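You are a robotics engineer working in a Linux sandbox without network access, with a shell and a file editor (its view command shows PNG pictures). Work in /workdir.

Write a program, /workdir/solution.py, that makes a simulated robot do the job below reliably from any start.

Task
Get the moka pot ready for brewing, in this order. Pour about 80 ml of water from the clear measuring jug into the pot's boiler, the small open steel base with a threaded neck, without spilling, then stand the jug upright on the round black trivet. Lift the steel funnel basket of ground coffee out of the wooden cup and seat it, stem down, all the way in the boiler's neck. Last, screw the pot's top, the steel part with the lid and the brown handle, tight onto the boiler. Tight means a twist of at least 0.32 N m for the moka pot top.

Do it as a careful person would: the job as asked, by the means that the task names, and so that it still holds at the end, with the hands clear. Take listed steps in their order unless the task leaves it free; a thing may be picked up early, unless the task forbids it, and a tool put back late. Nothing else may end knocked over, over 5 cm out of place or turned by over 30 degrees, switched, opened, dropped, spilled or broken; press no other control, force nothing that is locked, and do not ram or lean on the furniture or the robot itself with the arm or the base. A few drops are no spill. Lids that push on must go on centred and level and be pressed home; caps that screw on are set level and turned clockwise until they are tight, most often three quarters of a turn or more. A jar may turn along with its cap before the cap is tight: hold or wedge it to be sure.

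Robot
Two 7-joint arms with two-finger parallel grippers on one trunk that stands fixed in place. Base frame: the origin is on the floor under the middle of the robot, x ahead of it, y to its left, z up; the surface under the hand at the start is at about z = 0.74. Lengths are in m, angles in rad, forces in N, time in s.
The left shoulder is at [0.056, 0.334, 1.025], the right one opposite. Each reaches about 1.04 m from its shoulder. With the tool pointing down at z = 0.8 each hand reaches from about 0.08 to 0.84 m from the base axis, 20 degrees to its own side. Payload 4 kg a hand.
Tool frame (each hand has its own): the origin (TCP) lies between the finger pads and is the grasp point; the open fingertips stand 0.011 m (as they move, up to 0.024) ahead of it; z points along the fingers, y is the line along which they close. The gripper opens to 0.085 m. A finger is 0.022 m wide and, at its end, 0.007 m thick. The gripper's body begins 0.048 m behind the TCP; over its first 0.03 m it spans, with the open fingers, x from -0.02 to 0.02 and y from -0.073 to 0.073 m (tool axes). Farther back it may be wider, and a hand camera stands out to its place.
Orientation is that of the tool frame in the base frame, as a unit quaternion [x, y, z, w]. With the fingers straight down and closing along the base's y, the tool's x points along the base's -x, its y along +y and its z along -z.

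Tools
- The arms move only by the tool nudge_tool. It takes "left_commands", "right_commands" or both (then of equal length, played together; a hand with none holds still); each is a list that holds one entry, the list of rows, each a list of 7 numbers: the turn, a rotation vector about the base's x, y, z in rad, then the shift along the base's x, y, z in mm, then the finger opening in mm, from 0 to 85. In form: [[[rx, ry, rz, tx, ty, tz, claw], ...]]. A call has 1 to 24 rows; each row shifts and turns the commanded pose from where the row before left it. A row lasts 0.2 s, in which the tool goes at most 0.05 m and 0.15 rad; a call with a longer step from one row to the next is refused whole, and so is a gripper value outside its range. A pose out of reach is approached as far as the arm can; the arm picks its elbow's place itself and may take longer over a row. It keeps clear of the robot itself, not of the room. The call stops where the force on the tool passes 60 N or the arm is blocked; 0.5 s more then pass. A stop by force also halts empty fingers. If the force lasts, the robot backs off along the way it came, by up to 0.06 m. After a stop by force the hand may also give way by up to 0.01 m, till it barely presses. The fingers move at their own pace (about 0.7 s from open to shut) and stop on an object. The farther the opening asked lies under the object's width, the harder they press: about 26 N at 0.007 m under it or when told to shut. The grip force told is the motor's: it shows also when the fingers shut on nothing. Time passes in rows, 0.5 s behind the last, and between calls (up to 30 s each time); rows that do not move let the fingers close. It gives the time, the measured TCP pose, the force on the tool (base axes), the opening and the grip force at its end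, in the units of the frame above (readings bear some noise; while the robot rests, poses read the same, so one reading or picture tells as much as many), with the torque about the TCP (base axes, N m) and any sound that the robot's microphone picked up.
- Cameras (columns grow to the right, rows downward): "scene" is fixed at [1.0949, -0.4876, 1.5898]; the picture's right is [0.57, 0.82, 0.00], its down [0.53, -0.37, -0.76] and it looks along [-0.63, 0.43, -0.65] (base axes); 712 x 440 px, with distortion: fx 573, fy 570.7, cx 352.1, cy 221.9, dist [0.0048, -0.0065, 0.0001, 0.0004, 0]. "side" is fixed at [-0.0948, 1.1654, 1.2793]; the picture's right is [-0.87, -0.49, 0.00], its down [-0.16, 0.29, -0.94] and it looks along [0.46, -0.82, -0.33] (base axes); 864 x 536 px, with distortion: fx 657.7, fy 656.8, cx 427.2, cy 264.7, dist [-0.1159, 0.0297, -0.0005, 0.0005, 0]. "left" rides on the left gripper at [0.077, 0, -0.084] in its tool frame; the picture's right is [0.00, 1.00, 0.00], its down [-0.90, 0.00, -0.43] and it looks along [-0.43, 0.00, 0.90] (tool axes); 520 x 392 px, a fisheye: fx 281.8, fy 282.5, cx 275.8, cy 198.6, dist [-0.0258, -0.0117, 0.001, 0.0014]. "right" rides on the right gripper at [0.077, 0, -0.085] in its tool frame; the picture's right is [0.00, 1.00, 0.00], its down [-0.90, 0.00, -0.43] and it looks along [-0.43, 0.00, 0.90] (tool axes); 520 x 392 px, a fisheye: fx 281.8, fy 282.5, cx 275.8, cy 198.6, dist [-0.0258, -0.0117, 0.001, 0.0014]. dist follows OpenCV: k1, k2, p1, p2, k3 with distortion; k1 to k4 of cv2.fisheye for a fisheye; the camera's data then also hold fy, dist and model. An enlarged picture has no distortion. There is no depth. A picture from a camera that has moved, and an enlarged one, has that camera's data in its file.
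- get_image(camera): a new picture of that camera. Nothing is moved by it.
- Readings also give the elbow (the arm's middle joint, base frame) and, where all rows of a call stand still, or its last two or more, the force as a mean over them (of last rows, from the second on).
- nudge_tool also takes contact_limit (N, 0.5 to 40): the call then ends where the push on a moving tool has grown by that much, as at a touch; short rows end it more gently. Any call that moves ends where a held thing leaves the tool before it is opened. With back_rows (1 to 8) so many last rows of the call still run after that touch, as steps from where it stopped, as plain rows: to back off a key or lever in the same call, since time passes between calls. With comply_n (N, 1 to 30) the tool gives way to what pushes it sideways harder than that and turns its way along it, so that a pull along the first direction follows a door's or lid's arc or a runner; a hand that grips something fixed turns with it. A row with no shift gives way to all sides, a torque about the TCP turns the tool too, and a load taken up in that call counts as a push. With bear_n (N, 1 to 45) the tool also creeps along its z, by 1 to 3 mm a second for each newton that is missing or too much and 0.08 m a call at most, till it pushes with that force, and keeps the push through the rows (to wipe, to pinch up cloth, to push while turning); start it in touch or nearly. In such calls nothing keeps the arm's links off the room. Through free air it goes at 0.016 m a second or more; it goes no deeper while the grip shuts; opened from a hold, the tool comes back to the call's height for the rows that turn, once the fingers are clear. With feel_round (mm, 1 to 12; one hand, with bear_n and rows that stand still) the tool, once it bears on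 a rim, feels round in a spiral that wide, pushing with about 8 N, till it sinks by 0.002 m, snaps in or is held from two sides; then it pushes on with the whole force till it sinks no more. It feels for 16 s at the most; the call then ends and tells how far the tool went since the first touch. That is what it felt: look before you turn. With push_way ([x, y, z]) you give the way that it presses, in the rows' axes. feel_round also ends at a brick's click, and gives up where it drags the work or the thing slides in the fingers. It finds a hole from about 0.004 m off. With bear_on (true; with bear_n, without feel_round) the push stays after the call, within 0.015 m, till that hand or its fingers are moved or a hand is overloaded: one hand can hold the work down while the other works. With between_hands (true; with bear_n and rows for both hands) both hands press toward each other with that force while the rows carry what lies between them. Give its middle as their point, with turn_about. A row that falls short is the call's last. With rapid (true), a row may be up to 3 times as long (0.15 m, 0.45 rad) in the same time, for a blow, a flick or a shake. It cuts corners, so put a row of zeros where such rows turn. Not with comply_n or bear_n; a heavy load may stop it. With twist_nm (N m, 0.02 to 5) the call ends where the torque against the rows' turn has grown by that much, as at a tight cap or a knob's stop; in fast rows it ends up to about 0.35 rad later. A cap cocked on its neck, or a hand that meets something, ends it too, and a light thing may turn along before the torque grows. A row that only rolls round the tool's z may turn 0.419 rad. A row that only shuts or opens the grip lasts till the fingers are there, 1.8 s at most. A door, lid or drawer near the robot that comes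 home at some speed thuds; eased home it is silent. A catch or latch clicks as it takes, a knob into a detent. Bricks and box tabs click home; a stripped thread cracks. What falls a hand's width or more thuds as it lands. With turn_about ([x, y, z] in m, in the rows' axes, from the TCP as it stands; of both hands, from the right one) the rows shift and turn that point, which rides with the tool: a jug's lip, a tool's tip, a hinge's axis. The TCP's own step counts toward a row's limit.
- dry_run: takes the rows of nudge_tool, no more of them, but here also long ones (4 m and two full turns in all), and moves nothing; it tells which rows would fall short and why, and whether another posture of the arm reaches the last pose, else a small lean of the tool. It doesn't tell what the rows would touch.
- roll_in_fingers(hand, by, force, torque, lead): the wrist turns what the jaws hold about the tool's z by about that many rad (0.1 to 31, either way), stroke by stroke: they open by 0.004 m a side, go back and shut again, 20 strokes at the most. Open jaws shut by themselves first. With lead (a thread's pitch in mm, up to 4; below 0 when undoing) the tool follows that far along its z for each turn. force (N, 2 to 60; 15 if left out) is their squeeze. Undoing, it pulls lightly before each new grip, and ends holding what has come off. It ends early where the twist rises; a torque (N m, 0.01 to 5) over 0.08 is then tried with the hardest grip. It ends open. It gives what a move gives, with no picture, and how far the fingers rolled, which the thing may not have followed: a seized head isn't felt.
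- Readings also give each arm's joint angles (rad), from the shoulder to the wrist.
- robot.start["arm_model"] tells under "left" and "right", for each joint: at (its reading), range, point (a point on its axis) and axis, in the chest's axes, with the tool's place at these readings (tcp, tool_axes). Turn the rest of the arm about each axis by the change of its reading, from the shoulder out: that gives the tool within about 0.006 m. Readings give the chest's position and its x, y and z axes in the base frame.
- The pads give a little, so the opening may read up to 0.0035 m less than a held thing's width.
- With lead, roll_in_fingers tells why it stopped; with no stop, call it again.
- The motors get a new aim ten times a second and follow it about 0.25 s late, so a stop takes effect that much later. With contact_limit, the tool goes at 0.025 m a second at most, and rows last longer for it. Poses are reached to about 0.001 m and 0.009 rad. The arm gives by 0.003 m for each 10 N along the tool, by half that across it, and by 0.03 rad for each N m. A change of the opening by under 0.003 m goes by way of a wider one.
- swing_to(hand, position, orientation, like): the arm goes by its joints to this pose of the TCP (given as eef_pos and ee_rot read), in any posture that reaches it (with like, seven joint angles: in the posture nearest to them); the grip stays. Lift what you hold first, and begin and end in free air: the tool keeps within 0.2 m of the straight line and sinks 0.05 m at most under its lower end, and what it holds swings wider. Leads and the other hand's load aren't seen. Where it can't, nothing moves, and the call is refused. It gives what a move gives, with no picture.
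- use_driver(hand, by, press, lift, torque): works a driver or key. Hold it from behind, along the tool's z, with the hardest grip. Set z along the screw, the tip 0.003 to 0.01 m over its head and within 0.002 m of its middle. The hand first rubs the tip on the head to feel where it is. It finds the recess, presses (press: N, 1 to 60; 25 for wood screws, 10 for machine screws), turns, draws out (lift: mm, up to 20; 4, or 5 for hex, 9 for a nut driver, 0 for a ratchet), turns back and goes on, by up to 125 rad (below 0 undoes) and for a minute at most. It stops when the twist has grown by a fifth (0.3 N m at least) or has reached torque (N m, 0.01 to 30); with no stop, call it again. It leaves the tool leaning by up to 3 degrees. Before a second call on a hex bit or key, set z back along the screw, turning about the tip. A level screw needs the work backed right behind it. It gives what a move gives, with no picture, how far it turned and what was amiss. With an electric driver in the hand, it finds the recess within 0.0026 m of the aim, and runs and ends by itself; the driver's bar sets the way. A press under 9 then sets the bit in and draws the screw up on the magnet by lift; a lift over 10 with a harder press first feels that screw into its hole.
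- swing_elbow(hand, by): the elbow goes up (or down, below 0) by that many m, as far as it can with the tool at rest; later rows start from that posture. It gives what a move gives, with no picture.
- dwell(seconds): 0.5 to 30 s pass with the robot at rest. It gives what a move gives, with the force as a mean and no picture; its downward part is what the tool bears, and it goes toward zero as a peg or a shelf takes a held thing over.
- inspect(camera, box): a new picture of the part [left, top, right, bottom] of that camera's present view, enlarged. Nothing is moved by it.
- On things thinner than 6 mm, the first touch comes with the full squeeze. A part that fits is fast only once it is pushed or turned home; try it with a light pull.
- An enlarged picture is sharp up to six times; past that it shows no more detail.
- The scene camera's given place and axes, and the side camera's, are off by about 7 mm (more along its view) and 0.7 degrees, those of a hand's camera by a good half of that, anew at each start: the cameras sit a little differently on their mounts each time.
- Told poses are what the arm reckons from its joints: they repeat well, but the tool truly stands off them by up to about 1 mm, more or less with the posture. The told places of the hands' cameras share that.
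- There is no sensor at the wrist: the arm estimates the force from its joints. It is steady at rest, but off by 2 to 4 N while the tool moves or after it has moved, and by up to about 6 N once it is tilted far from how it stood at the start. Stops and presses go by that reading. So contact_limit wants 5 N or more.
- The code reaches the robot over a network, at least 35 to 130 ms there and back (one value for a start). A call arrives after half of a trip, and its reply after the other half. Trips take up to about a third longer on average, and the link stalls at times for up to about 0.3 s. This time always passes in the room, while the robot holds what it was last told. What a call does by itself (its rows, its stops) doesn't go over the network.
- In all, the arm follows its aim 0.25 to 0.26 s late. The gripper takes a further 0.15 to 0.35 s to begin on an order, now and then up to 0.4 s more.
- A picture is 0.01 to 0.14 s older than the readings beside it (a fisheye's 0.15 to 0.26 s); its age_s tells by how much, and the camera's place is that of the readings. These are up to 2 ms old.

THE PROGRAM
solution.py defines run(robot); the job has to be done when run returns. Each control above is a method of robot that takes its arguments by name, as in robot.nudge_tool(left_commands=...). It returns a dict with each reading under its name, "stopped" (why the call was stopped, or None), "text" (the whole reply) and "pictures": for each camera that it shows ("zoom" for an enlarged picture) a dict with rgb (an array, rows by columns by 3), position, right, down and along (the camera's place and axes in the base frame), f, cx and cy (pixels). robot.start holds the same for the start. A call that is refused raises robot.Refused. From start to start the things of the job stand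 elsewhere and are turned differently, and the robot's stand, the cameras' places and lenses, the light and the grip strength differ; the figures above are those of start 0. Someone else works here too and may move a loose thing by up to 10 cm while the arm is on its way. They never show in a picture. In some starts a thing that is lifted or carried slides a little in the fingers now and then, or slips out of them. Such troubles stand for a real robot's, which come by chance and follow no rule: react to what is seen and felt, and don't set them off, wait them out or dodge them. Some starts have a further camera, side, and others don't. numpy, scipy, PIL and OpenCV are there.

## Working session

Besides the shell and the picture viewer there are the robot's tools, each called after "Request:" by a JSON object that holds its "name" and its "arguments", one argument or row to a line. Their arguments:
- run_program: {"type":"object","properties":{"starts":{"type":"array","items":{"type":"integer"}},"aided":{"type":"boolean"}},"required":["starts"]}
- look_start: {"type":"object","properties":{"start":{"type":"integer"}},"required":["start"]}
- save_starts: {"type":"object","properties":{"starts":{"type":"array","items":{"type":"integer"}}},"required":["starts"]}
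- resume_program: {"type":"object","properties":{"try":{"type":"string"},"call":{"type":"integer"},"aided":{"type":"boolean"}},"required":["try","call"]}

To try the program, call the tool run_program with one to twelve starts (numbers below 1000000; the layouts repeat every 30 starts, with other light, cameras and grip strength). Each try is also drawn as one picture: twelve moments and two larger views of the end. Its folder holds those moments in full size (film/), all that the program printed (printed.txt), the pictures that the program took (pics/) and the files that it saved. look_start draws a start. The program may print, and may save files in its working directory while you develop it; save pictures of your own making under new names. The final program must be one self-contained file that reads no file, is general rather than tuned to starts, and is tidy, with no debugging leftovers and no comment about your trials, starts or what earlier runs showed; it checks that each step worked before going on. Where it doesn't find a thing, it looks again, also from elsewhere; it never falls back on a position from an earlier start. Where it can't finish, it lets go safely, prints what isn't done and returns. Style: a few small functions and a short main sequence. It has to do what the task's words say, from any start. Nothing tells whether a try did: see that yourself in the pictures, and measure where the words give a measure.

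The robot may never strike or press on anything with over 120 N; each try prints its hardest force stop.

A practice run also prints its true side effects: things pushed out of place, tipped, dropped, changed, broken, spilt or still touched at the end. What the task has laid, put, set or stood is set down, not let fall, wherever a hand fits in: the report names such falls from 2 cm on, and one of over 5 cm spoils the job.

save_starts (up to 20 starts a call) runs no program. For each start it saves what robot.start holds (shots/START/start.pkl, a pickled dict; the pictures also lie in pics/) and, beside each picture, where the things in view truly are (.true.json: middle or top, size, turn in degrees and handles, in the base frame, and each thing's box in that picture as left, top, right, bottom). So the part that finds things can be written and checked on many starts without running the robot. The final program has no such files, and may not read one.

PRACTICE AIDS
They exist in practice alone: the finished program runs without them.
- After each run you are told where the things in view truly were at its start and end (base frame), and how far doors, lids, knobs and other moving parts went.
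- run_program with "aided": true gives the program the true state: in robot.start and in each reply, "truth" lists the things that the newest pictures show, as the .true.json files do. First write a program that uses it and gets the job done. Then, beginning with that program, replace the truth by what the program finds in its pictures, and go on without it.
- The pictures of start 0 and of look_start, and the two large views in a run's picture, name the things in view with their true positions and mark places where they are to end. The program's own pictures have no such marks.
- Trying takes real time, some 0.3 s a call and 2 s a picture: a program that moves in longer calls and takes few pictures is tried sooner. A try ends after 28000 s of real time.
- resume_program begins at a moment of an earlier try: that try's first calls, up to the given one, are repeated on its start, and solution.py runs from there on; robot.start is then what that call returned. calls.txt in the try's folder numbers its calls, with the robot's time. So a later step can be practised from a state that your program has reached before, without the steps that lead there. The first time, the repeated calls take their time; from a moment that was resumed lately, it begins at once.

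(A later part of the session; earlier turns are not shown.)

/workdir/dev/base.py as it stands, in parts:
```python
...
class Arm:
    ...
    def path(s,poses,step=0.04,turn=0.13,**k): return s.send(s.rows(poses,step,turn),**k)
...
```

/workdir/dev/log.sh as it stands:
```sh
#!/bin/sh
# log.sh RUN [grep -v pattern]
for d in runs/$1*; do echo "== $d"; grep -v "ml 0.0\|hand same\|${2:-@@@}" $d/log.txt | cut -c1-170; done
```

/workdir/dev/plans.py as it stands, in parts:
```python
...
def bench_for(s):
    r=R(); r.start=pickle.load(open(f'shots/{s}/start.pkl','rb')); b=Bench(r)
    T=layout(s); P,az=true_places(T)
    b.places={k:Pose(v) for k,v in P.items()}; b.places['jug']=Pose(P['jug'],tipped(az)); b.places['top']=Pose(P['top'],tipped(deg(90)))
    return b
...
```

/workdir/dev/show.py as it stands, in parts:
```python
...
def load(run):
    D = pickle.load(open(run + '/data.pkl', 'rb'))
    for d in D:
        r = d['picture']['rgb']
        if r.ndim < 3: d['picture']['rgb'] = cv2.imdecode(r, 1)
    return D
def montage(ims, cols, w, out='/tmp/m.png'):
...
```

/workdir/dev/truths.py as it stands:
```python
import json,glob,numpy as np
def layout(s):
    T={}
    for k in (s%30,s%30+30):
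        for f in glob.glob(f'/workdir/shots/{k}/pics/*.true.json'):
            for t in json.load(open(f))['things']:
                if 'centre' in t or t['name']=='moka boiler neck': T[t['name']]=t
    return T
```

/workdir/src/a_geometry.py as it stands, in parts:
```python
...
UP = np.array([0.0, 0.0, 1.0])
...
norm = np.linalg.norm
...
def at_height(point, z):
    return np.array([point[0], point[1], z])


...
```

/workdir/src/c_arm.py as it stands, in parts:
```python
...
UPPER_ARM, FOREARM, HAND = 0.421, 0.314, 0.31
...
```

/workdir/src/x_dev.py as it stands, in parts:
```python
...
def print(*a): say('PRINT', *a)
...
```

```bash
cd /workdir; dev/log.sh 020 "fly"
```

```text
== runs/020_start4
[4] confirm r jug True [0.66, 0.8, 0.85] err [-0.5  5.7 -0.1] -9 [ 0.392 -0.143]
[5] confirm r boiler True [0.71] err [-0.6  7.  -0. ] 0 [0.317 0.083]
[6] confirm r top True [0.84, 0.74] err [-0.8  4.1 -0. ] 95 [ 0.529 -0.146]
[10] confirm l trivet True [0.86] err [2.6 2.1 0. ] 0 [0.32  0.406]
[13] confirm l funnel True [0.6, 0.86] err [2.4 1.3 3.1] -1 [0.749 0.108]
[27] mount [-1.1  4.5  1. ] [ 0.01  0.15 -0.16] 0.6
[28] confirm l boiler True [0.75, 0.75, 0.72] err [-0.6  0.5 -0. ] 0 [0.317 0.076]
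[42] mount [ 4.8 -0.1  2.2] [ 0.22  0.   -0.21] 0.7
[43] confirm r boiler True [0.83, 0.82, 0.76] err [-0.1 -0.3 -0. ] 0 [0.318 0.076]
[45] confirm r jug True [0.74, 0.9, 0.94] err [-0.4  0.6 -1.4] -10 [ 0.392 -0.148]
[54] confirm r jug True [0.58, 0.7, 0.76] err [ 1.1 -1.6  1.2] 86 [ 0.358 -0.115]
[59] jug in hand NEW 0.57 sag 1.8 [-4.3 -0.2  1.9] tilt 31.7 true 33 lip err [-0.6  1.4  2.1]
[64] jug in hand NEW 0.39 sag 1.7 [-10.9   2.4   5.1] tilt 30.2 true 31 lip err [ 1.4  7.  -5.4]
[65] confirm l boiler True [0.65] err [-1.5  2.5 -0. ] 0 [0.316 0.078]
[71] jug in hand NEW 0.63 sag 2.1 [-4.8 -0.6  1.4] tilt 45.7 true 46 lip err [ 1.3  2.  -0.8]
[130]   ml 26.3 0.75
[132]   ml 35.4 0.75
[134]   ml 36.3 0.7
[138]   ml 47.2 0.72
[140]   ml 45.4 0.71
[144]   ml 59.0 0.71
[146]   ml 60.8 0.73
[150]   ml 70.8 0.69
[152]   ml 74.4 0.69
[154]   ml 78.1 0.7
[157]   ml 83.5 0.7
[157] PRINT water in the boiler: 83.5286654736455
[159] confirm l trivet True [0.78] err [-1.1  0.6  0. ] 0 [0.316 0.405]
[163] confirm l trivet True [0.81] err [-1.1  0.6  0. ] 0 [0.316 0.405]
[171] confirm r jug True [0.47, 0.71, 0.82] err [-0.2 -0.3  1.5] 70 [0.315 0.4  ]
[173] confirm r funnel True [0.54, 0.8] err [-2.1 -2.   3.2] 0 [0.745 0.105]
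[175] confirm r jar True [0.75] err [-2.4 -7.7  0. ] 0 [0.729 0.2  ]
[179] funnel in hand 0.81 [-5.2  0.2 16.1] [ 0.945 -0.057 -0.322] tilt 12.0 true 12 err [-1.4 -2.8  1.7]
[181] funnel in hand 0.77 [-5.5 -0.2 16.2] [ 0.939 -0.06  -0.339] tilt 10.9 true 12 err [-1.6 -1.8  0.4]
[185] confirm r boiler True [0.45] err [ 0. -3. -0.] 0 [0.318 0.073]
[186] funnel in hand 0.77 [-5.1  0.4 15.9] [ 0.944 -0.023 -0.328] tilt 2.2 true 1 err [-0.1 -3.2  1.2]
[188] funnel in hand 0.75 [-4.8  0.5 16.2] [ 0.942 -0.01  -0.334] tilt 1.0 true 1 err [-0.7 -2.4  0.9]
[190] PRINT flange above neck [-0.0001  0.0008  0.0085]
[193] PRINT seated [-0.0005  0.0005  0.0029] [-0.0375 -0.0062  0.9993] 0.8160024881362915
[195] confirm r top True [0.82, 0.88, 0.73] err [-0.4  0.  -0. ] 94 [ 0.53 -0.15]
[204] confirm r boiler False [0.45] err [-0.5 -2.5  1. ]  [0.318 0.073]
[206] confirm r boiler False [0.47] err [-0.5  1.5  1. ]  [0.318 0.077]
[209] confirm r boiler False [0.45] err [-0.5  1.5  1. ]  [0.318 0.077]
[212] confirm r boiler True [0.72] err [-1. -0.  1.] 0 [0.317 0.076]
[214] confirm r boiler False [0.44] err [-1. -0.  1.]  [0.317 0.076]
[216] confirm r boiler False [0.47] err [-1. -0.  1.]  [0.317 0.076]
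[219] confirm r boiler False [0.42] err [-1. -0.  1.]  [0.317 0.076]
[222] confirm r boiler True [0.77] err [-1.5 -0.   1. ] 0 [0.317 0.076]
[224] confirm r boiler False [0.38] err [-1.5 -0.   1. ]  [0.317 0.076]
[226] confirm r boiler False [0.41] err [-1.5 -0.   1. ]  [0.317 0.076]
[229] confirm r boiler False [0.44] err [-1.5 -0.   1. ]  [0.317 0.076]
[232] confirm r boiler True [0.77] err [-1.1 -0.3  1. ] 0 [0.317 0.076]
[234] confirm r boiler False [0.4] err [-1.1 -0.3  1. ]  [0.317 0.076]
[236] confirm r boiler False [0.43] err [-1.1 -0.3  1. ]  [0.317 0.076]
[239] confirm r boiler False [0.43] err [-1.1 -0.3  1. ]  [0.317 0.076]
[242] confirm r boiler True [0.75] err [-0.6 -0.   1. ] 0 [0.317 0.076]
[242] Traceback (most recent call last):
  File "solution.py", line 993, in run
    try: _run(robot)
         ~~~~^^^^^^^
  File "solution.py", line 928, in run
    screw_top(bench)
    ~~~~~~~~~^^^^^^^
  File "solution.py", line 896, in screw_top
    neck = bench.close_in(arm, "boiler", lambda neck: (lambda pose: pose + -0.08 * pose.R[:, 0])(over(neck, 0.03)), step=0.025, turn=0.12)
  File "solution.py", line 543, in close_in
    raise Setback(f"the {name} keeps moving")
<run_path>.Setback: the boiler keeps moving

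== runs/020_start8
[5] confirm r jug True [0.62, 0.56, 0.91] err [5.7 0.4 5.6] -38 [ 0.383 -0.218]
[6] confirm r boiler True [0.68] err [ 5.3  5.1 -0. ] 0 [ 0.313 -0.027]
[7] confirm r trivet False [0.3] err [  36. -482.    0.]  [ 0.388 -0.192]
[8] confirm r top True [0.74, 0.86] err [nan nan nan] 95 [ 0.539 -0.096]
[12] confirm l trivet True [0.86] err [4.5 4.5 0. ] 0 [0.356 0.295]
[15] confirm l funnel True [0.64, 0.9] err [2.  3.6 6.2] 0 [0.749 0.161]
[30] mount [3.1 0.3 3.3] [-0.3   0.1   0.01] 0.5
[31] confirm l boiler True [0.85, 0.52, 0.49] err [-0.7 -0.8 -0. ] 0 [ 0.307 -0.033]
[44] mount [-1.5  2.3  6.9] [-0.25  0.09 -0.12] 0.4
[45] confirm r boiler True [0.78, 0.81, 0.76] err [ 0.3 -0.  -0. ] 0 [ 0.308 -0.032]
[47] confirm r jug True [0.68, 0.86, 0.89] err [-1.1  0.1 -1. ] -38 [ 0.376 -0.218]
[56] confirm r jug True [0.6, 0.74, 0.74] err [ 0.8 -0.7  0.6] 84 [ 0.377 -0.218]
[66] confirm l boiler True [0.67] err [ 1.3  2.9 -0. ] 0 [ 0.309 -0.029]
[131]   ml 26.3 0.65
[133]   ml 40.9 0.59
[135]   ml 35.4 0.58
[139]   ml 39.0 0.56
[141]   ml 39.9 0.56
[145]   ml 54.5 0.55
[147]   ml 67.2 0.54
[149]   ml 62.6 0.47
[153]   ml 70.8 0.53
[155]   ml 71.7 0.53
[159]   ml 79.9 0.5
[162]   ml 86.3 0.62
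[162] PRINT water in the boiler: 86.25242630430786
[164] confirm l trivet True [0.81] err [1.8 0.1 0. ] 0 [0.354 0.29 ]
[168] confirm l trivet True [0.79] err [ 1.5 -0.2  0. ] 0 [0.354 0.29 ]
[176] confirm r jug True [0.57, 0.67, 0.77] err [ 1.1 -0.4  1.4] 89 [0.357 0.291]
[178] confirm r funnel True [0.55, 0.88] err [-2.  -1.5  4.1] -1 [0.745 0.156]
[180] confirm r jar True [0.69] err [-2.5 -7.1  0. ] 0 [0.728 0.251]
[184] funnel in hand 0.83 [-6.7  1.5 18.3] [ 0.928 -0.027 -0.372] tilt 11.1 true 12 err [ 0.1 -2.6  0.5]
[186] funnel in hand 0.79 [-7.4  2.1 18.6] [ 0.92  -0.013 -0.391] tilt 10.4 true 12 err [ 0.4 -1.9 -0.6]
[190] confirm r boiler False [0.44] err [ 1.3  2.9 -0. ]  [ 0.309 -0.029]
[192] confirm r boiler True [0.46] err [ 1.3 -2.3 -0. ] 0 [ 0.309 -0.034]
[193] funnel in hand 0.84 [-7.2  1.7 18.3] [ 0.925 -0.006 -0.38 ] tilt 0.8 true 2 err [ 1.9 -1.5 -0.2]
[195] funnel in hand 0.85 [-7.4  2.2 18.5] [ 0.923 -0.003 -0.384] tilt 0.4 true 1 err [ 1.1 -0.6 -0.9]
[197] PRINT flange above neck [-0.0003  0.0005  0.0077]
[200] PRINT seated [ 0.0004 -0.0008  0.0023] [0.0125 0.0125 0.9998] 0.8580092787742615
[202] confirm r top True [0.86, 0.88, 0.62] err [ 0.4 -0.3 -0. ] 95 [ 0.53 -0.1 ]
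[210] confirm r boiler True [0.64] err [-1.4 -0.   1. ] 0 [ 0.307 -0.033]
[213]   ! STOPPED right nudge_tool stopped in row 8 (right hand): the force on the tool changed by as much as was asked; the commanded pose now l
[213] PRINT touch [-0.0002  0.      0.0814]
[214] PRINT seat [0.0013 0.     0.0719]
[215] PRINT twist 0.4 [0.0012 0.0002 0.0717] [-0.5 -6.4 12.6] -0.03 2.054
[216] PRINT twist 0.8 [0.0011 0.0001 0.0715] [ 0.9 -3.5  9.1] 0.03 1.707
[217] PRINT twist 1.2 [0.001  0.0003 0.0716] [-0.3 -5.  14.5] 0.02 1.368
[218] PRINT twist 1.6 [0.0009 0.0003 0.0714] [-1.  -3.9 14.3] -0.03 1.028
[219] PRINT twist 2.0 [0.0011 0.0018 0.057 ] [-0.8 -3.5 20.7] 0.0 0.698
[220] PRINT twist 2.4 [0.002  0.0021 0.0567] [-2.6 -7.1 40.8] 0.12 0.37
[221] PRINT twist 2.8 [0.0024 0.002  0.0564] [-4.8 -8.6 44.6] 0.18 0.042
[222] PRINT twist 3.2 [0.0028 0.0016 0.0562] [-2.7 -6.4 44. ] -0.02 -0.293
[223] PRINT twist 3.6 [0.0029 0.001  0.0562] [-3.7 -8.9 38. ] 0.02 -0.621
[224] PRINT twist 4.0 [0.0025 0.0007 0.056 ] [-3.4 -7.8 41.8] -0.01 -0.946
[225] PRINT twist 4.4 [0.0023 0.0007 0.0556] [-4.5 -9.  41.8] 0.03 -1.272
[226] PRINT twist 4.8 [0.002  0.0009 0.0554] [-4.8 -5.4 40.9] -0.03 -1.588
[227] PRINT twist 5.2 [0.0017 0.0013 0.0553] [-5.1 -8.9 41.7] 0.08 -1.918
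[228] PRINT twist 5.6 [0.0015 0.0014 0.0551] [-2.7 -5.5 39.2] 0.06 -2.248
[229] PRINT twist 6.0 [0.0019 0.0018 0.0546] [-6.3 -4.  39. ] 0.26 -2.574
[234] confirm r top True [0.81, 0.74] err [ 1.  -0.4 -0. ] -151 [ 0.309 -0.032]
[239] PRINT twist 6.4 [0.0046 0.0028 0.0565] [ 0.6 -1.6 17.5] 0.27 2.531
[240] PRINT twist 6.8 [0.0073 0.005  0.0547] [-0.3 -4.8 39. ] 0.39 2.206
[241] PRINT twist 7.2 [0.008  0.0046 0.0547] [ 1.4 -4.  42.2] 0.45 1.866
[242] PRINT twist 7.6 [0.0082 0.0045 0.0547] [ 0.7 -3.8 41.6] 0.43 1.531
```

View /workdir/runs/020_start8/film.png

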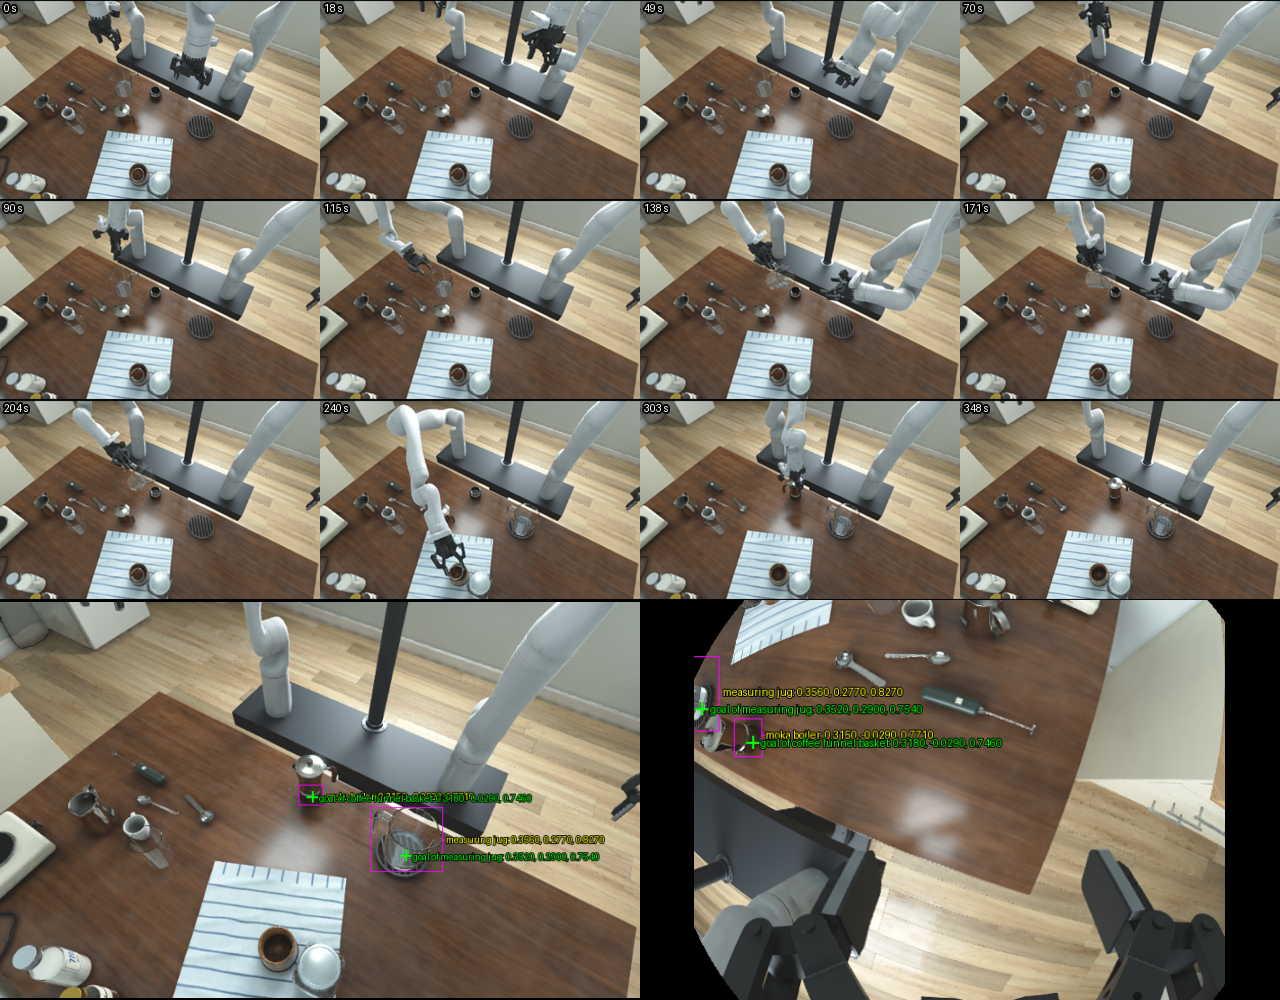

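```bash
cd /workdir && python - <<'EOF'
import sys; sys.path.insert(0,'dev')
from show import *
ims=[]
for run,ns in (('runs/020_start4',(185,193,195,201,204,212)),('runs/020_start8',(66,149,162,192,200,202,208,210,212,234))):
    for d in load(run):
        if any(abs(d['n']-n)<=(n in (201,208)) for n in ns): ims.append((d['picture']['rgb'],f"{run[-1]}:{d['n']} {d['tag'][-2]}"))
montage(ims,4,380,'/tmp/m2.png')
EOF
grep "fly" runs/020_start8/log.txt | tail -8;  grep "fly" runs/020_start4/log.txt | tail -8
```

```text
[166] fly r [0.354 0.168 1.042] strain 0.33 roll 0.81 1.16 elbow 0.01
[169] fly r [0.354 0.268 0.952] strain 0.24 roll 0.66 1.01 elbow 0.019
[177] fly r [0.713 0.134 0.936] strain 0.23 roll 0.01 0.57 elbow 0.003
[189] fly r [ 0.352 -0.151  0.892] strain 0.7 roll 2.13 2.76 elbow 0.004
[201] fly r [ 0.539 -0.096  0.952] strain 0.4 roll 1.2 1.25 elbow -0.002
[209] fly r [ 0.385 -0.009  0.916] strain 0.88 roll 2.69 2.52 elbow 0.001
[233] fly r [ 0.308 -0.031  1.003] strain 0.41 roll -0.24 -0.15 elbow -0.0
[246] fly r [ 0.36 -0.6   1.18] strain 0.77 roll 1.35 1.17 elbow 0.006
[164] fly r [0.308 0.38  0.955] strain 0.24 roll -0.01 0.06 elbow -0.002
[172] fly r [0.717 0.079 0.935] strain 0.17 roll 0.26 0.12 elbow 0.008
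[184] fly r [ 0.34  -0.048  0.889] strain 0.61 roll 1.73 2.8 elbow 0.033
[194] fly r [ 0.529 -0.146  0.952] strain 0.42 roll 1.28 1.16 elbow 0.001
[203] fly r [0.389 0.109 0.916] strain 0.88 roll 2.67 2.52 elbow 0.003
[213] fly r [0.389 0.112 0.916] strain 0.88 roll 2.67 2.51 elbow 0.004
[223] fly r [0.388 0.112 0.916] strain 0.88 roll 2.67 2.51 elbow 0.002
[233] fly r [0.388 0.111 0.916] strain 0.88 roll 2.67 2.52 elbow 0.003
```

View /tmp/m2.png

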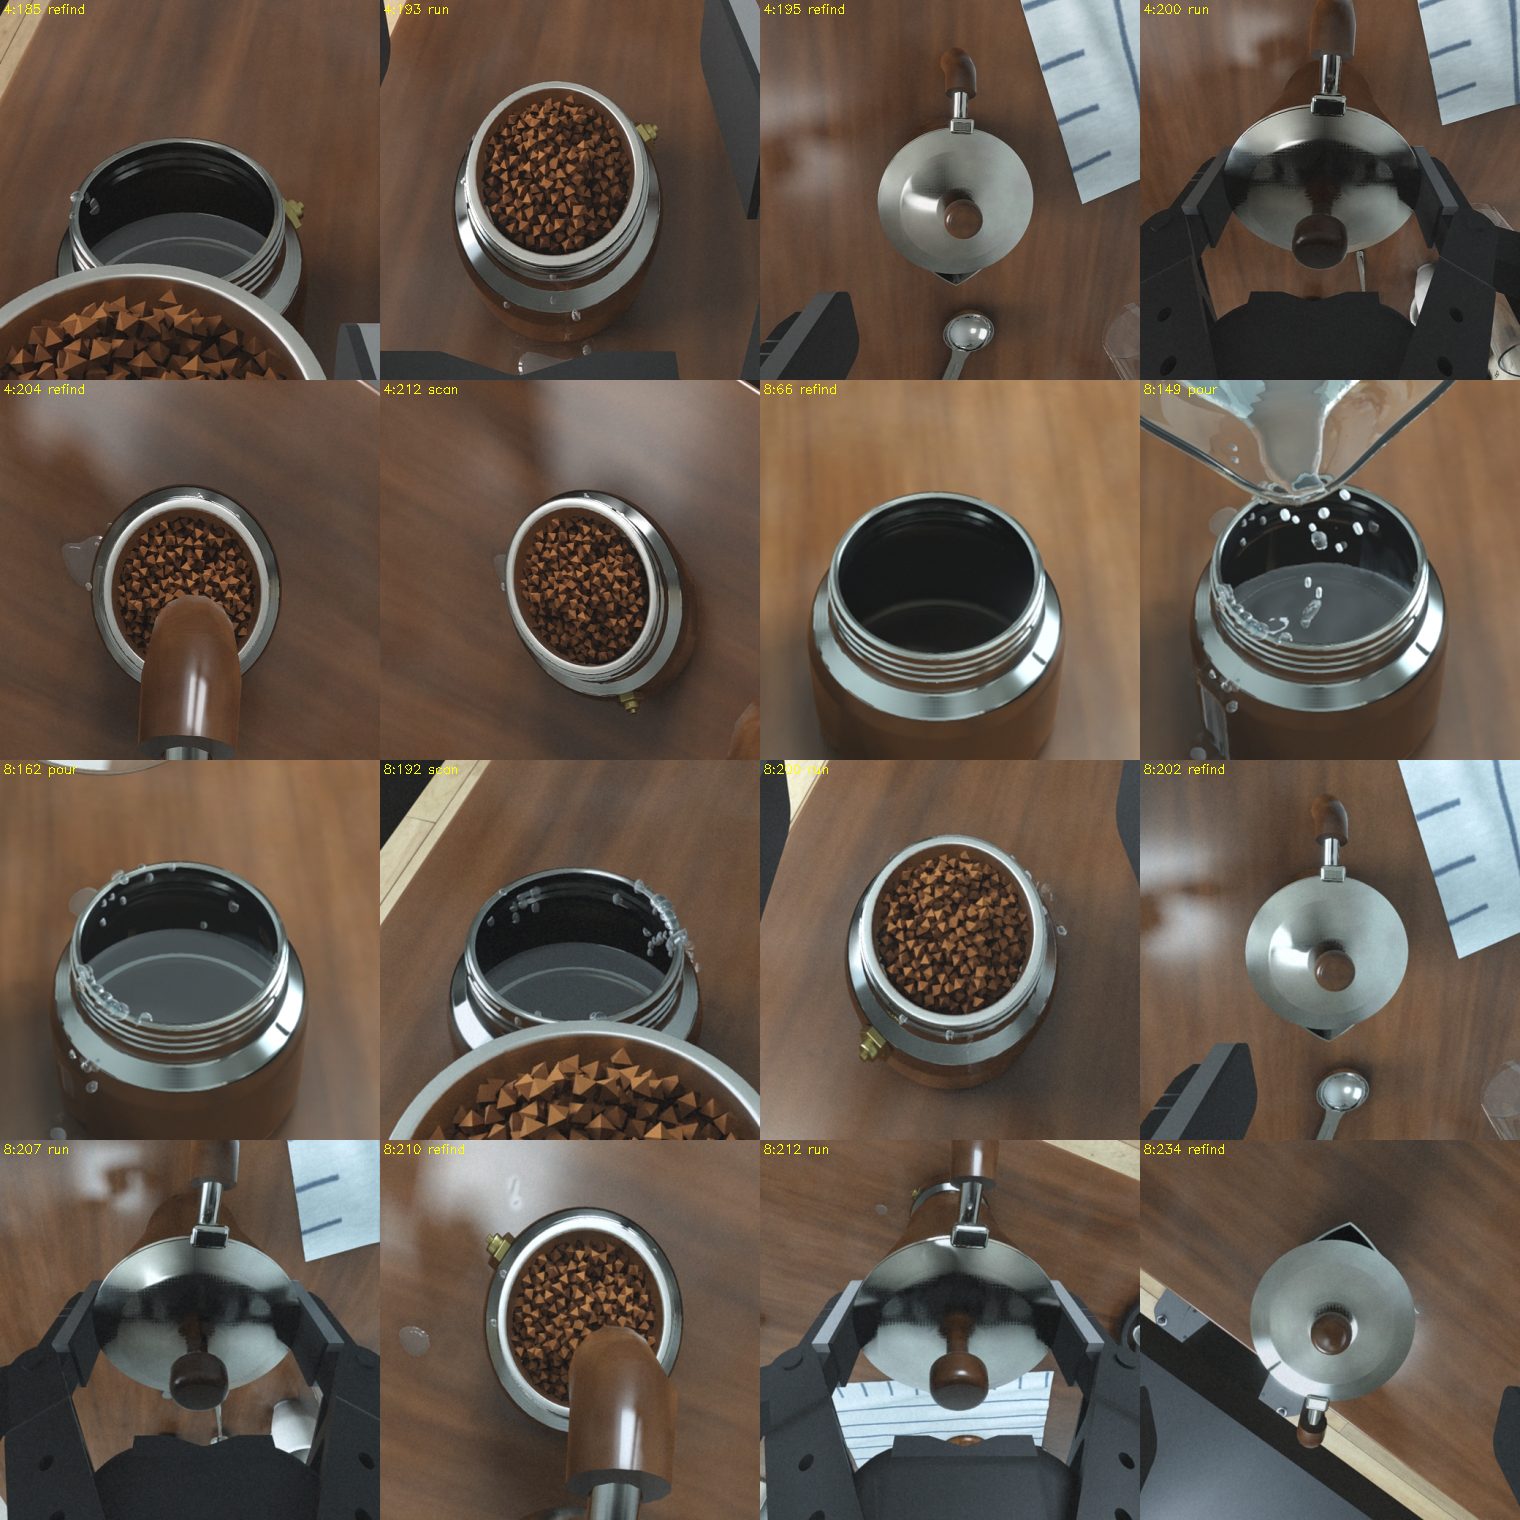

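```bash
cd /workdir && python - <<'EOF'
import sys; sys.path.insert(0,'dev')
from show import *
ims=[]
for run in ('runs/020_start4','runs/020_start8'):
    P=[d for d in load(run) if 'millilitres' in d['tag'] and d['n']>=114]
    ims+=[(d['picture']['rgb'],f"{run[-1]}:{d['n']}") for d in P][:14]
montage(ims,7,240,'/tmp/m2.png')
EOF
grep -A45 "^\[11[12]\]" runs/020_start8/log.txt | grep "jug in" | head -9
```

```text
[112] jug in hand same 0.56 sag -0.0 [0. 0. 0.] tilt 54.8 true 55 lip err [-3.1 -0.6  1.4]
[116] jug in hand same 0.54 sag -0.0 [0. 0. 0.] tilt 56.0 true 56 lip err [-3.9 -0.6  1.6]
[120] jug in hand same 0.52 sag -0.0 [0. 0. 0.] tilt 57.1 true 57 lip err [-5.5 -1.   0.8]
[124] jug in hand same 0.51 sag -0.0 [0. 0. 0.] tilt 57.9 true 58 lip err [-3.4 -0.4  1.4]
[128] jug in hand same 0.41 sag -0.0 [0. 0. 0.] tilt 59.1 true 59 lip err [-5.5 -1.3  1.7]
[136] jug in hand same 0.54 sag -0.0 [0. 0. 0.] tilt 60.3 true 61 lip err [-4.2 -0.1  2.5]
[142] jug in hand same 0.47 sag -0.0 [0. 0. 0.] tilt 60.6 true 61 lip err [-4.3 -0.6  2.4]
[150] jug in hand same 0.54 sag -0.0 [0. 0. 0.] tilt 62.3 true 63 lip err [-4.6  0.1  2.6]
[156] jug in hand same 0.55 sag -0.0 [0. 0. 0.] tilt 62.3 true 63 lip err [-4.3 -0.4  2.3]
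```

View /tmp/m2.png

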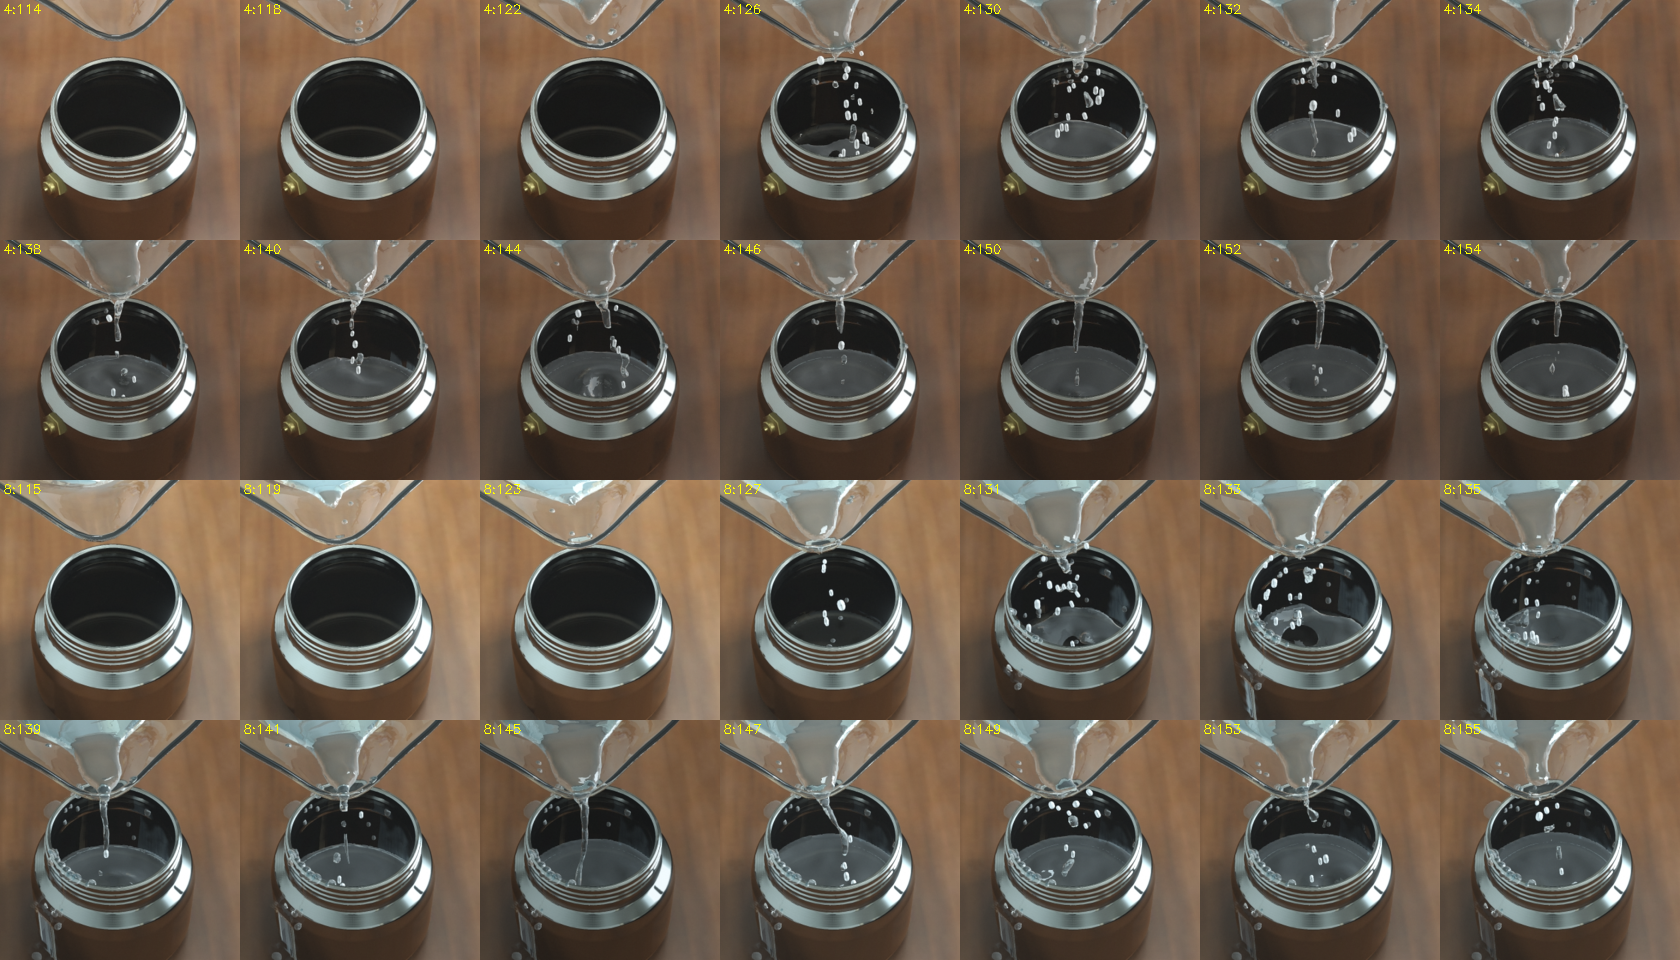

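```bash
cd /workdir && ls -d runs/01[0-2]*; for d in runs/011* runs/012*; do echo == $d; cat $d/log.txt 2>/dev/null | cut -c1-210 | tail -42; done
```

```text
runs/010_start3
runs/011_start3
runs/012_start3
== runs/011_start3
== runs/012_start3
```

```bash
cd /workdir && for d in runs/011* runs/012*; do echo == $d; cat $d/printed.txt | cut -c1-230 | tail -32; done; sed -n '/^def run/,$p' runs/012_start3/solution.py | head -40
```

```text
== runs/011_start3
right short [0.0076 0.0123] [ 1.131  0.792  0.354  1.161 -0.265  1.236 -2.321]
[0.3966 0.1539 0.9016] 1.955 (92.0, 0, 0.792, 161.0, [0.398, 0.153])
p [0.3995 0.1529 0.8743] q [ 0.478  1.175 -1.333  1.169  1.117  1.522  2.218] F [ 1.3 -1.9 -0.7] T [0.02 0.12 0.08] w 0.0796 g 28.3
[0.4001 0.1544 0.8601] 1.737 [ 0.9 -3.4 13.9] [-0.08  0.02  0.12] (66.0, 0, 0.791, 157.0, [0.397, 0.155])
[0.4002 0.1545 0.8596] 1.274 [-0.6 -8.2 29.4] [-0.22  0.1   0.22] (37.0, 0, 0.791, 157.0, [0.397, 0.156])
[0.4001 0.1551 0.8596] 0.812 [-1.3 -6.9 31.1] [-0.42  0.36  0.12] (8.0, 0, 0.791, 157.0, [0.397, 0.156])
[0.4002 0.1553 0.8594] 0.36 [-0.4 -5.8 28.3] [-0.08  0.39  0.1 ] (-20.0, 0, 0.791, 157.0, [0.397, 0.156])
[0.4006 0.1574 0.859 ] -0.08 [ 0.3 -3.6 29.1] [-0.03  0.24  0.34] (-48.0, 0, 0.79, 152.0, [0.397, 0.158])
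[0.4019 0.1579 0.859 ] -0.525 [ 2.1 -1.5 31. ] [-0.35  0.25  0.56] (-77.0, 0, 0.79, 124.0, [0.4, 0.16])
[0.403  0.1576 0.8589] -0.962 [ 3.6 -2.2 30.9] [-0.4   0.27  0.48] (-105.0, 0, 0.79, 96.0, [0.402, 0.16])
[0.4044 0.1574 0.8589] -1.386 [ 4.5 -2.3 29.9] [-0.54  0.13  0.41] (-134.0, 0, 0.79, 68.0, [0.405, 0.16])
[0.4039 0.1563 0.859 ] -1.812 [ 1.5 -5.3 30.7] [-0.46  0.31  0.38] (-163.0, 0, 0.79, 39.0, [0.406, 0.158])
[0.4028 0.1569 0.8588] -2.236 [ 2.  -3.7 30.3] [-0.17  0.64  0.56] (169.0, 0, 0.79, 11.0, [0.406, 0.158])
[0.4027 0.1585 0.8587] -2.658 [ 1.1 -1.8 28.9] [-0.42  0.26  0.46] (140.0, 0, 0.79, -18.0, [0.406, 0.157])
== runs/012_start3
-0.15 42 [0.404  0.1612 0.8584] -2.915 [-1.3 -4.4 42.5] 0.44 0.38 (123.0, 0, 0.79, -29.0, [0.406, 0.159], 'rel', 152.0)
0 15 [0.4033 0.1598 0.8591] -2.925 [ 5.3  3.7 17. ] 0.16 0.21 (122.0, 0, 0.79, -30.0, [0.406, 0.158], 'rel', 152.0)
0.4 15 [0.4011 0.1572 0.8588] -2.573 [ 1.3  0.3 14.9] -0.16 -0.11 (145.0, 0, 0.79, -7.0, [0.405, 0.156], 'rel', 152.0)
0.3 15 [0.4013 0.1583 0.8592] -2.311 [ 0.9  0.8 14.4] -0.18 -0.03 (162.0, 0, 0.79, 10.0, [0.405, 0.158], 'rel', 152.0)
0 22 [0.4014 0.1583 0.8591] -2.309 [ 0.7 -0.9 21.4] 0.07 0.07 (162.0, 0, 0.79, 10.0, [0.405, 0.158], 'rel', 152.0)
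0.3 22 [0.4008 0.1594 0.8589] -2.049 [ 2.6  1.9 22.3] -0.05 0.03 (179.0, 0, 0.79, 27.0, [0.404, 0.16], 'rel', 152.0)
0.3 22 [0.3993 0.1594 0.8589] -1.791 [-1.5 -0.1 23.1] -0.26 -0.16 (-164.0, 0, 0.79, 44.0, [0.402, 0.161], 'rel', 152.0)
0 28 [0.3995 0.1594 0.8589] -1.787 [-1.5 -0.1 26.9] -0.07 -0.07 (-163.0, 0, 0.79, 44.0, [0.402, 0.161], 'rel', 153.0)
0.3 28 [0.3991 0.1603 0.8588] -1.524 [-2.7  1.5 28. ] -0.23 -0.09 (-146.0, 0, 0.79, 61.0, [0.401, 0.163], 'rel', 153.0)
0.3 28 [0.3993 0.16   0.8589] -1.262 [-1.9  1.5 27.7] -0.24 -0.06 (-129.0, 0, 0.79, 78.0, [0.4, 0.163], 'rel', 153.0)
0 35 [0.3995 0.1601 0.8586] -1.258 [-3.3 -2.2 35.7] -0.1 -0.03 (-129.0, 0, 0.79, 79.0, [0.4, 0.163], 'rel', 152.0)
0.3 35 [0.4003 0.1613 0.8587] -1.002 [-0.9 -0.1 33.5] -0.49 -0.11 (-112.0, 0, 0.79, 95.0, [0.4, 0.164], 'rel', 153.0)
0.3 35 [0.4004 0.1615 0.8587] -0.737 [-1.3  0.4 35. ] -0.4 -0.21 (-95.0, 0, 0.79, 112.0, [0.399, 0.164], 'rel', 153.0)
0 42 [0.4007 0.1618 0.8586] -0.733 [-2.4 -2.4 43.2] -0.01 0.06 (-95.0, 0, 0.79, 112.0, [0.399, 0.164], 'rel', 153.0)
0.3 42 [0.401  0.1633 0.8587] -0.473 [-2.3 -0.3 44.4] -0.58 -0.28 (-78.0, 0, 0.79, 129.0, [0.399, 0.165], 'rel', 153.0)
0.3 42 [0.4007 0.1634 0.8588] -0.204 [-1.2  0.1 40.9] -0.52 -0.25 (-61.0, 0, 0.79, 146.0, [0.398, 0.164], 'rel', 153.0)
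0.3 42 [0.3999 0.1635 0.8585] 0.065 [-1.4  1.  43.2] -0.32 -0.1 (-44.0, 0, 0.79, 163.0, [0.397, 0.163], 'rel', 153.0)
0.3 42 [0.3989 0.1637 0.8585] 0.337 [-2.   1.8 41.8] -0.38 0.01 (-27.0, 0, 0.79, -179.0, [0.396, 0.163], 'rel', 152.0)
-0.1 42 [0.4003 0.1627 0.8584] 0.267 [-1.4  0.1 43.8] 0.55 0.35 (-31.0, 0, 0.79, 176.0, [0.397, 0.162], 'rel', 153.0)
-0.1 42 [0.4014 0.1617 0.8587] 0.178 [-1.  -2.4 41.2] 0.54 0.24 (-37.0, 0, 0.79, 170.0, [0.398, 0.161], 'rel', 153.0)
-0.1 42 [0.4012 0.1615 0.8586] 0.084 [-0.5 -2.5 41.7] 0.53 0.34 (-43.0, 0, 0.79, 167.0, [0.398, 0.161], 'rel', 150.0)
-0.1 42 [0.4015 0.1615 0.8587] 0.002 [-0.6 -0.3 41.4] 0.63 0.39 (-49.0, 0, 0.79, 163.0, [0.398, 0.161], 'rel', 148.0)
-0.1 42 [0.4015 0.1617 0.8587] -0.091 [ 0.2 -1.6 41.5] 0.58 0.27 (-54.0, 0, 0.79, 158.0, [0.398, 0.162], 'rel', 148.0)
-0.1 42 [0.4018 0.1618 0.8587] -0.175 [-0.2 -1.8 42.6] 0.58 0.32 (-60.0, 0, 0.79, 153.0, [0.398, 0.162], 'rel', 147.0)
-0.1 42 [0.4024 0.1614 0.8586] -0.265 [ 0.7  0.  40.9] 0.51 0.29 (-66.0, 0, 0.79, 147.0, [0.399, 0.162], 'rel', 147.0)
-0.1 42 [0.4027 0.161  0.8586] -0.354 [ 0.8 -2.1 42.5] 0.66 0.39 (-71.0, 0, 0.79, 142.0, [0.4, 0.162], 'rel', 147.0)
-0.1 42 [0.4026 0.1612 0.8586] -0.443 [-0.3 -1.4 41.8] 0.47 0.21 (-77.0, 0, 0.79, 136.0, [0.4, 0.163], 'rel', 147.0)
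-0.1 42 [0.4029 0.1621 0.8588] -0.527 [-0.5 -2.1 42.2] 0.54 0.27 (-83.0, 0, 0.79, 130.0, [0.4, 0.164], 'rel', 147.0)
-0.1 42 [0.4035 0.1622 0.8586] -0.613 [ 0.6 -1.1 41.5] 0.49 0.23 (-89.0, 0, 0.79, 125.0, [0.401, 0.164], 'rel', 146.0)
-0.1 42 [0.4039 0.1622 0.8586] -0.698 [ 1.6 -1.7 43.4] 0.55 0.41 (-94.0, 0, 0.79, 119.0, [0.401, 0.164], 'rel', 147.0)
-0.4 42 [0.4058 0.161  0.8586] -1.045 [ 3.9 -1.6 42.5] 0.57 0.33 (-117.0, 0, 0.79, 96.0, [0.404, 0.164], 'rel', 147.0)
-0.4 42 [0.4071 0.1596 0.8584] -1.381 [ 3.9 -3.5 41.9] 0.45 0.23 (-140.0, 0, 0.79, 73.0, [0.408, 0.162], 'rel', 147.0)
def run(robot):
    L,R=arms(robot); R.grip=0
    o=R.do('dwell',seconds=0.5)
    def step(a,n,**k):
        o=R.send([[0,0,a/4,0,0,0,0]]*4,bear_n=n,**k); t=o['right_ft_torque'][2]
        o=R.do('dwell',seconds=1.0)
        print(a,n,R.p,R.q[6],R.get('wrist_force'),t,R.get('ft_torque')[2],brief(o))
    step(0,42)
    step(-0.15,42); step(-0.15,42)
    step(0,15); step(0.4,15); step(0.3,15)
    step(0,22); step(0.3,22); step(0.3,22)
    step(0,28); step(0.3,28); step(0.3,28)
    step(0,35); step(0.3,35); step(0.3,35)
    step(0,42); step(0.3,42); step(0.3,42); step(0.3,42); step(0.3,42)
    for k in range(12): step(-0.1,42)
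    step(-0.4,42); step(-0.4,42)
```

```bash
cd /workdir && cat > dev/p2.py <<'EOF'
from plans import *
for s in range(30):
    b=bench_for(s); neck=b.places['boiler'].p; top=b.places['top'].p
    def span(arm,p): return norm(p+UP*HAND-arm.shoulder)
    print(s,neck[:2],'R span at seat/lift',round(span(b.right,at_height(neck,0.886)),3),round(span(b.right,at_height(neck,0.915)),3),'L',round(span(b.left,at_height(neck,0.915)),3),'top',top[:2],'R',round(span(b.right,at_height(top,0.95)),3),'L',round(span(b.left,at_height(top,0.86)),3), 'trivet', b.places['trivet'].p[:2] if 'trivet' in b.places else None)
EOF
cd dev && PYTHONPATH=. sh -c 'cd /workdir && PYTHONPATH=dev python dev/p2.py'
```

```text
Traceback (most recent call last):
  File "/workdir/dev/p2.py", line 1, in <module>
    from plans import *
  File "/workdir/dev/plans.py", line 3, in <module>
    exec(''.join(open(f'src/{f}.py').read() for f in 'a_geometry b_vision c_arm d_find e_jug f_pot'.split()))
    ~~~~^^^^^^^^^^^^^^^^^^^^^^^^^^^^^^^^^^^^^^^^^^^^^^^^^^^^^^^^^^^^^^^^^^^^^^^^^^^^^^^^^^^^^^^^^^^^^^^^^^^^^
  File "<string>", line 4, in <module>
ModuleNotFoundError: No module named 'cv2'
```

```bash
cd /workdir && python dev/p2.py
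```

```text
0 [0.455 0.238] R span at seat/lift 0.718 0.726 L 0.457 top [ 0.63 -0.15] R 0.647 L 0.765 trivet [0.507 0.438]
1 [ 0.352 -0.206] R span at seat/lift 0.365 0.379 L 0.647 top [ 0.58 -0.2 ] R 0.59 L 0.762 trivet None
2 [0.536 0.125] R span at seat/lift 0.686 0.694 L 0.56 top [ 0.63 -0.15] R 0.647 L 0.765 trivet [0.393 0.114]
3 [0.396 0.152] R span at seat/lift 0.617 0.626 L 0.434 top [ 0.53 -0.1 ] R 0.578 L 0.659 trivet [0.296 0.363]
4 [0.318 0.076] R span at seat/lift 0.516 0.526 L 0.419 top [ 0.53 -0.15] R 0.56 L 0.693 trivet [0.317 0.404]
5 [0.425 0.004] R span at seat/lift 0.529 0.539 L 0.534 top [ 0.53 -0.2 ] R 0.546 L 0.729 trivet [0.362 0.47 ]
6 [ 0.38  -0.088] R span at seat/lift 0.441 0.453 L 0.568 top [ 0.58 -0.15] R 0.603 L 0.728 trivet [0.418 0.17 ]
7 [ 0.313 -0.031] R span at seat/lift 0.433 0.445 L 0.489 top [ 0.58 -0.2 ] R 0.59 L 0.762 trivet None
8 [ 0.308 -0.032] R span at seat/lift 0.429 0.441 L 0.487 top [ 0.53 -0.1 ] R 0.578 L 0.659 trivet [0.352 0.29 ]
9 [ 0.356 -0.008] R span at seat/lift 0.475 0.486 L 0.497 top [ 0.58 -0.2 ] R 0.59 L 0.762 trivet [0.402 0.214]
10 [ 0.272 -0.081] R span at seat/lift 0.374 0.388 L 0.509 top [ 0.53 -0.2 ] R 0.546 L 0.729 trivet None
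11 [0.319 0.105] R span at seat/lift 0.54 0.549 L 0.402 top [ 0.58 -0.15] R 0.603 L 0.728 trivet [0.421 0.473]
12 [0.367 0.095] R span at seat/lift 0.557 0.566 L 0.44 top [ 0.63 -0.15] R 0.647 L 0.765 trivet [0.449 0.371]
13 [0.397 0.044] R span at seat/lift 0.537 0.547 L 0.49 top [ 0.63 -0.1 ] R 0.663 L 0.734 trivet [0.46  0.214]
14 [0.393 0.107] R span at seat/lift 0.581 0.59 L 0.453 top [ 0.58 -0.1 ] R 0.62 L 0.696 trivet None
15 [ 0.378 -0.079] R span at seat/lift 0.445 0.457 L 0.561 top [ 0.63 -0.15] R 0.647 L 0.765 trivet [0.413 0.227]
16 [0.541 0.062] R span at seat/lift 0.649 0.657 L 0.591 top [ 0.63 -0.15] R 0.647 L 0.765 trivet [0.58  0.424]
17 [ 0.436 -0.107] R span at seat/lift 0.475 0.486 L 0.616 top [ 0.58 -0.2 ] R 0.59 L 0.762 trivet None
18 [ 0.305 -0.15 ] R span at seat/lift 0.354 0.369 L 0.58 top [ 0.58 -0.2 ] R 0.59 L 0.762 trivet [0.342 0.202]
19 [ 0.411 -0.056] R span at seat/lift 0.482 0.493 L 0.564 top [ 0.58 -0.2 ] R 0.59 L 0.762 trivet [0.356 0.273]
20 [ 0.414 -0.015] R span at seat/lift 0.509 0.52 L 0.538 top [ 0.58 -0.15] R 0.603 L 0.728 trivet [0.35  0.446]
21 [ 0.366 -0.065] R span at seat/lift 0.445 0.457 L 0.543 top [ 0.58 -0.2 ] R 0.59 L 0.762 trivet [0.43  0.327]
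22 [0.348 0.196] R span at seat/lift 0.629 0.637 L 0.38 top [ 0.58 -0.1 ] R 0.62 L 0.696 trivet [0.442 0.459]
23 [0.396 0.039] R span at seat/lift 0.533 0.543 L 0.493 top [ 0.63 -0.15] R 0.647 L 0.765 trivet [0.478 0.334]
24 [0.44  0.156] R span at seat/lift 0.646 0.654 L 0.468 top [ 0.58 -0.15] R 0.603 L 0.728 trivet [0.419 0.334]
25 [ 0.437 -0.11 ] R span at seat/lift 0.474 0.485 L 0.618 top [ 0.58 -0.2 ] R 0.59 L 0.762 trivet [0.441 0.154]
26 [0.299 0.104] R span at seat/lift 0.529 0.539 L 0.39 top [ 0.53 -0.1 ] R 0.578 L 0.659 trivet [0.398 0.481]
27 [ 0.382 -0.105] R span at seat/lift 0.434 0.446 L 0.582 top [ 0.58 -0.1 ] R 0.62 L 0.696 trivet [0.428 0.199]
28 [0.418 0.183] R span at seat/lift 0.654 0.662 L 0.44 top [ 0.58 -0.15] R 0.603 L 0.728 trivet [0.406 0.442]
29 [0.37  0.196] R span at seat/lift 0.639 0.648 L 0.397 top [ 0.63 -0.1 ] R 0.663 L 0.734 trivet None
```

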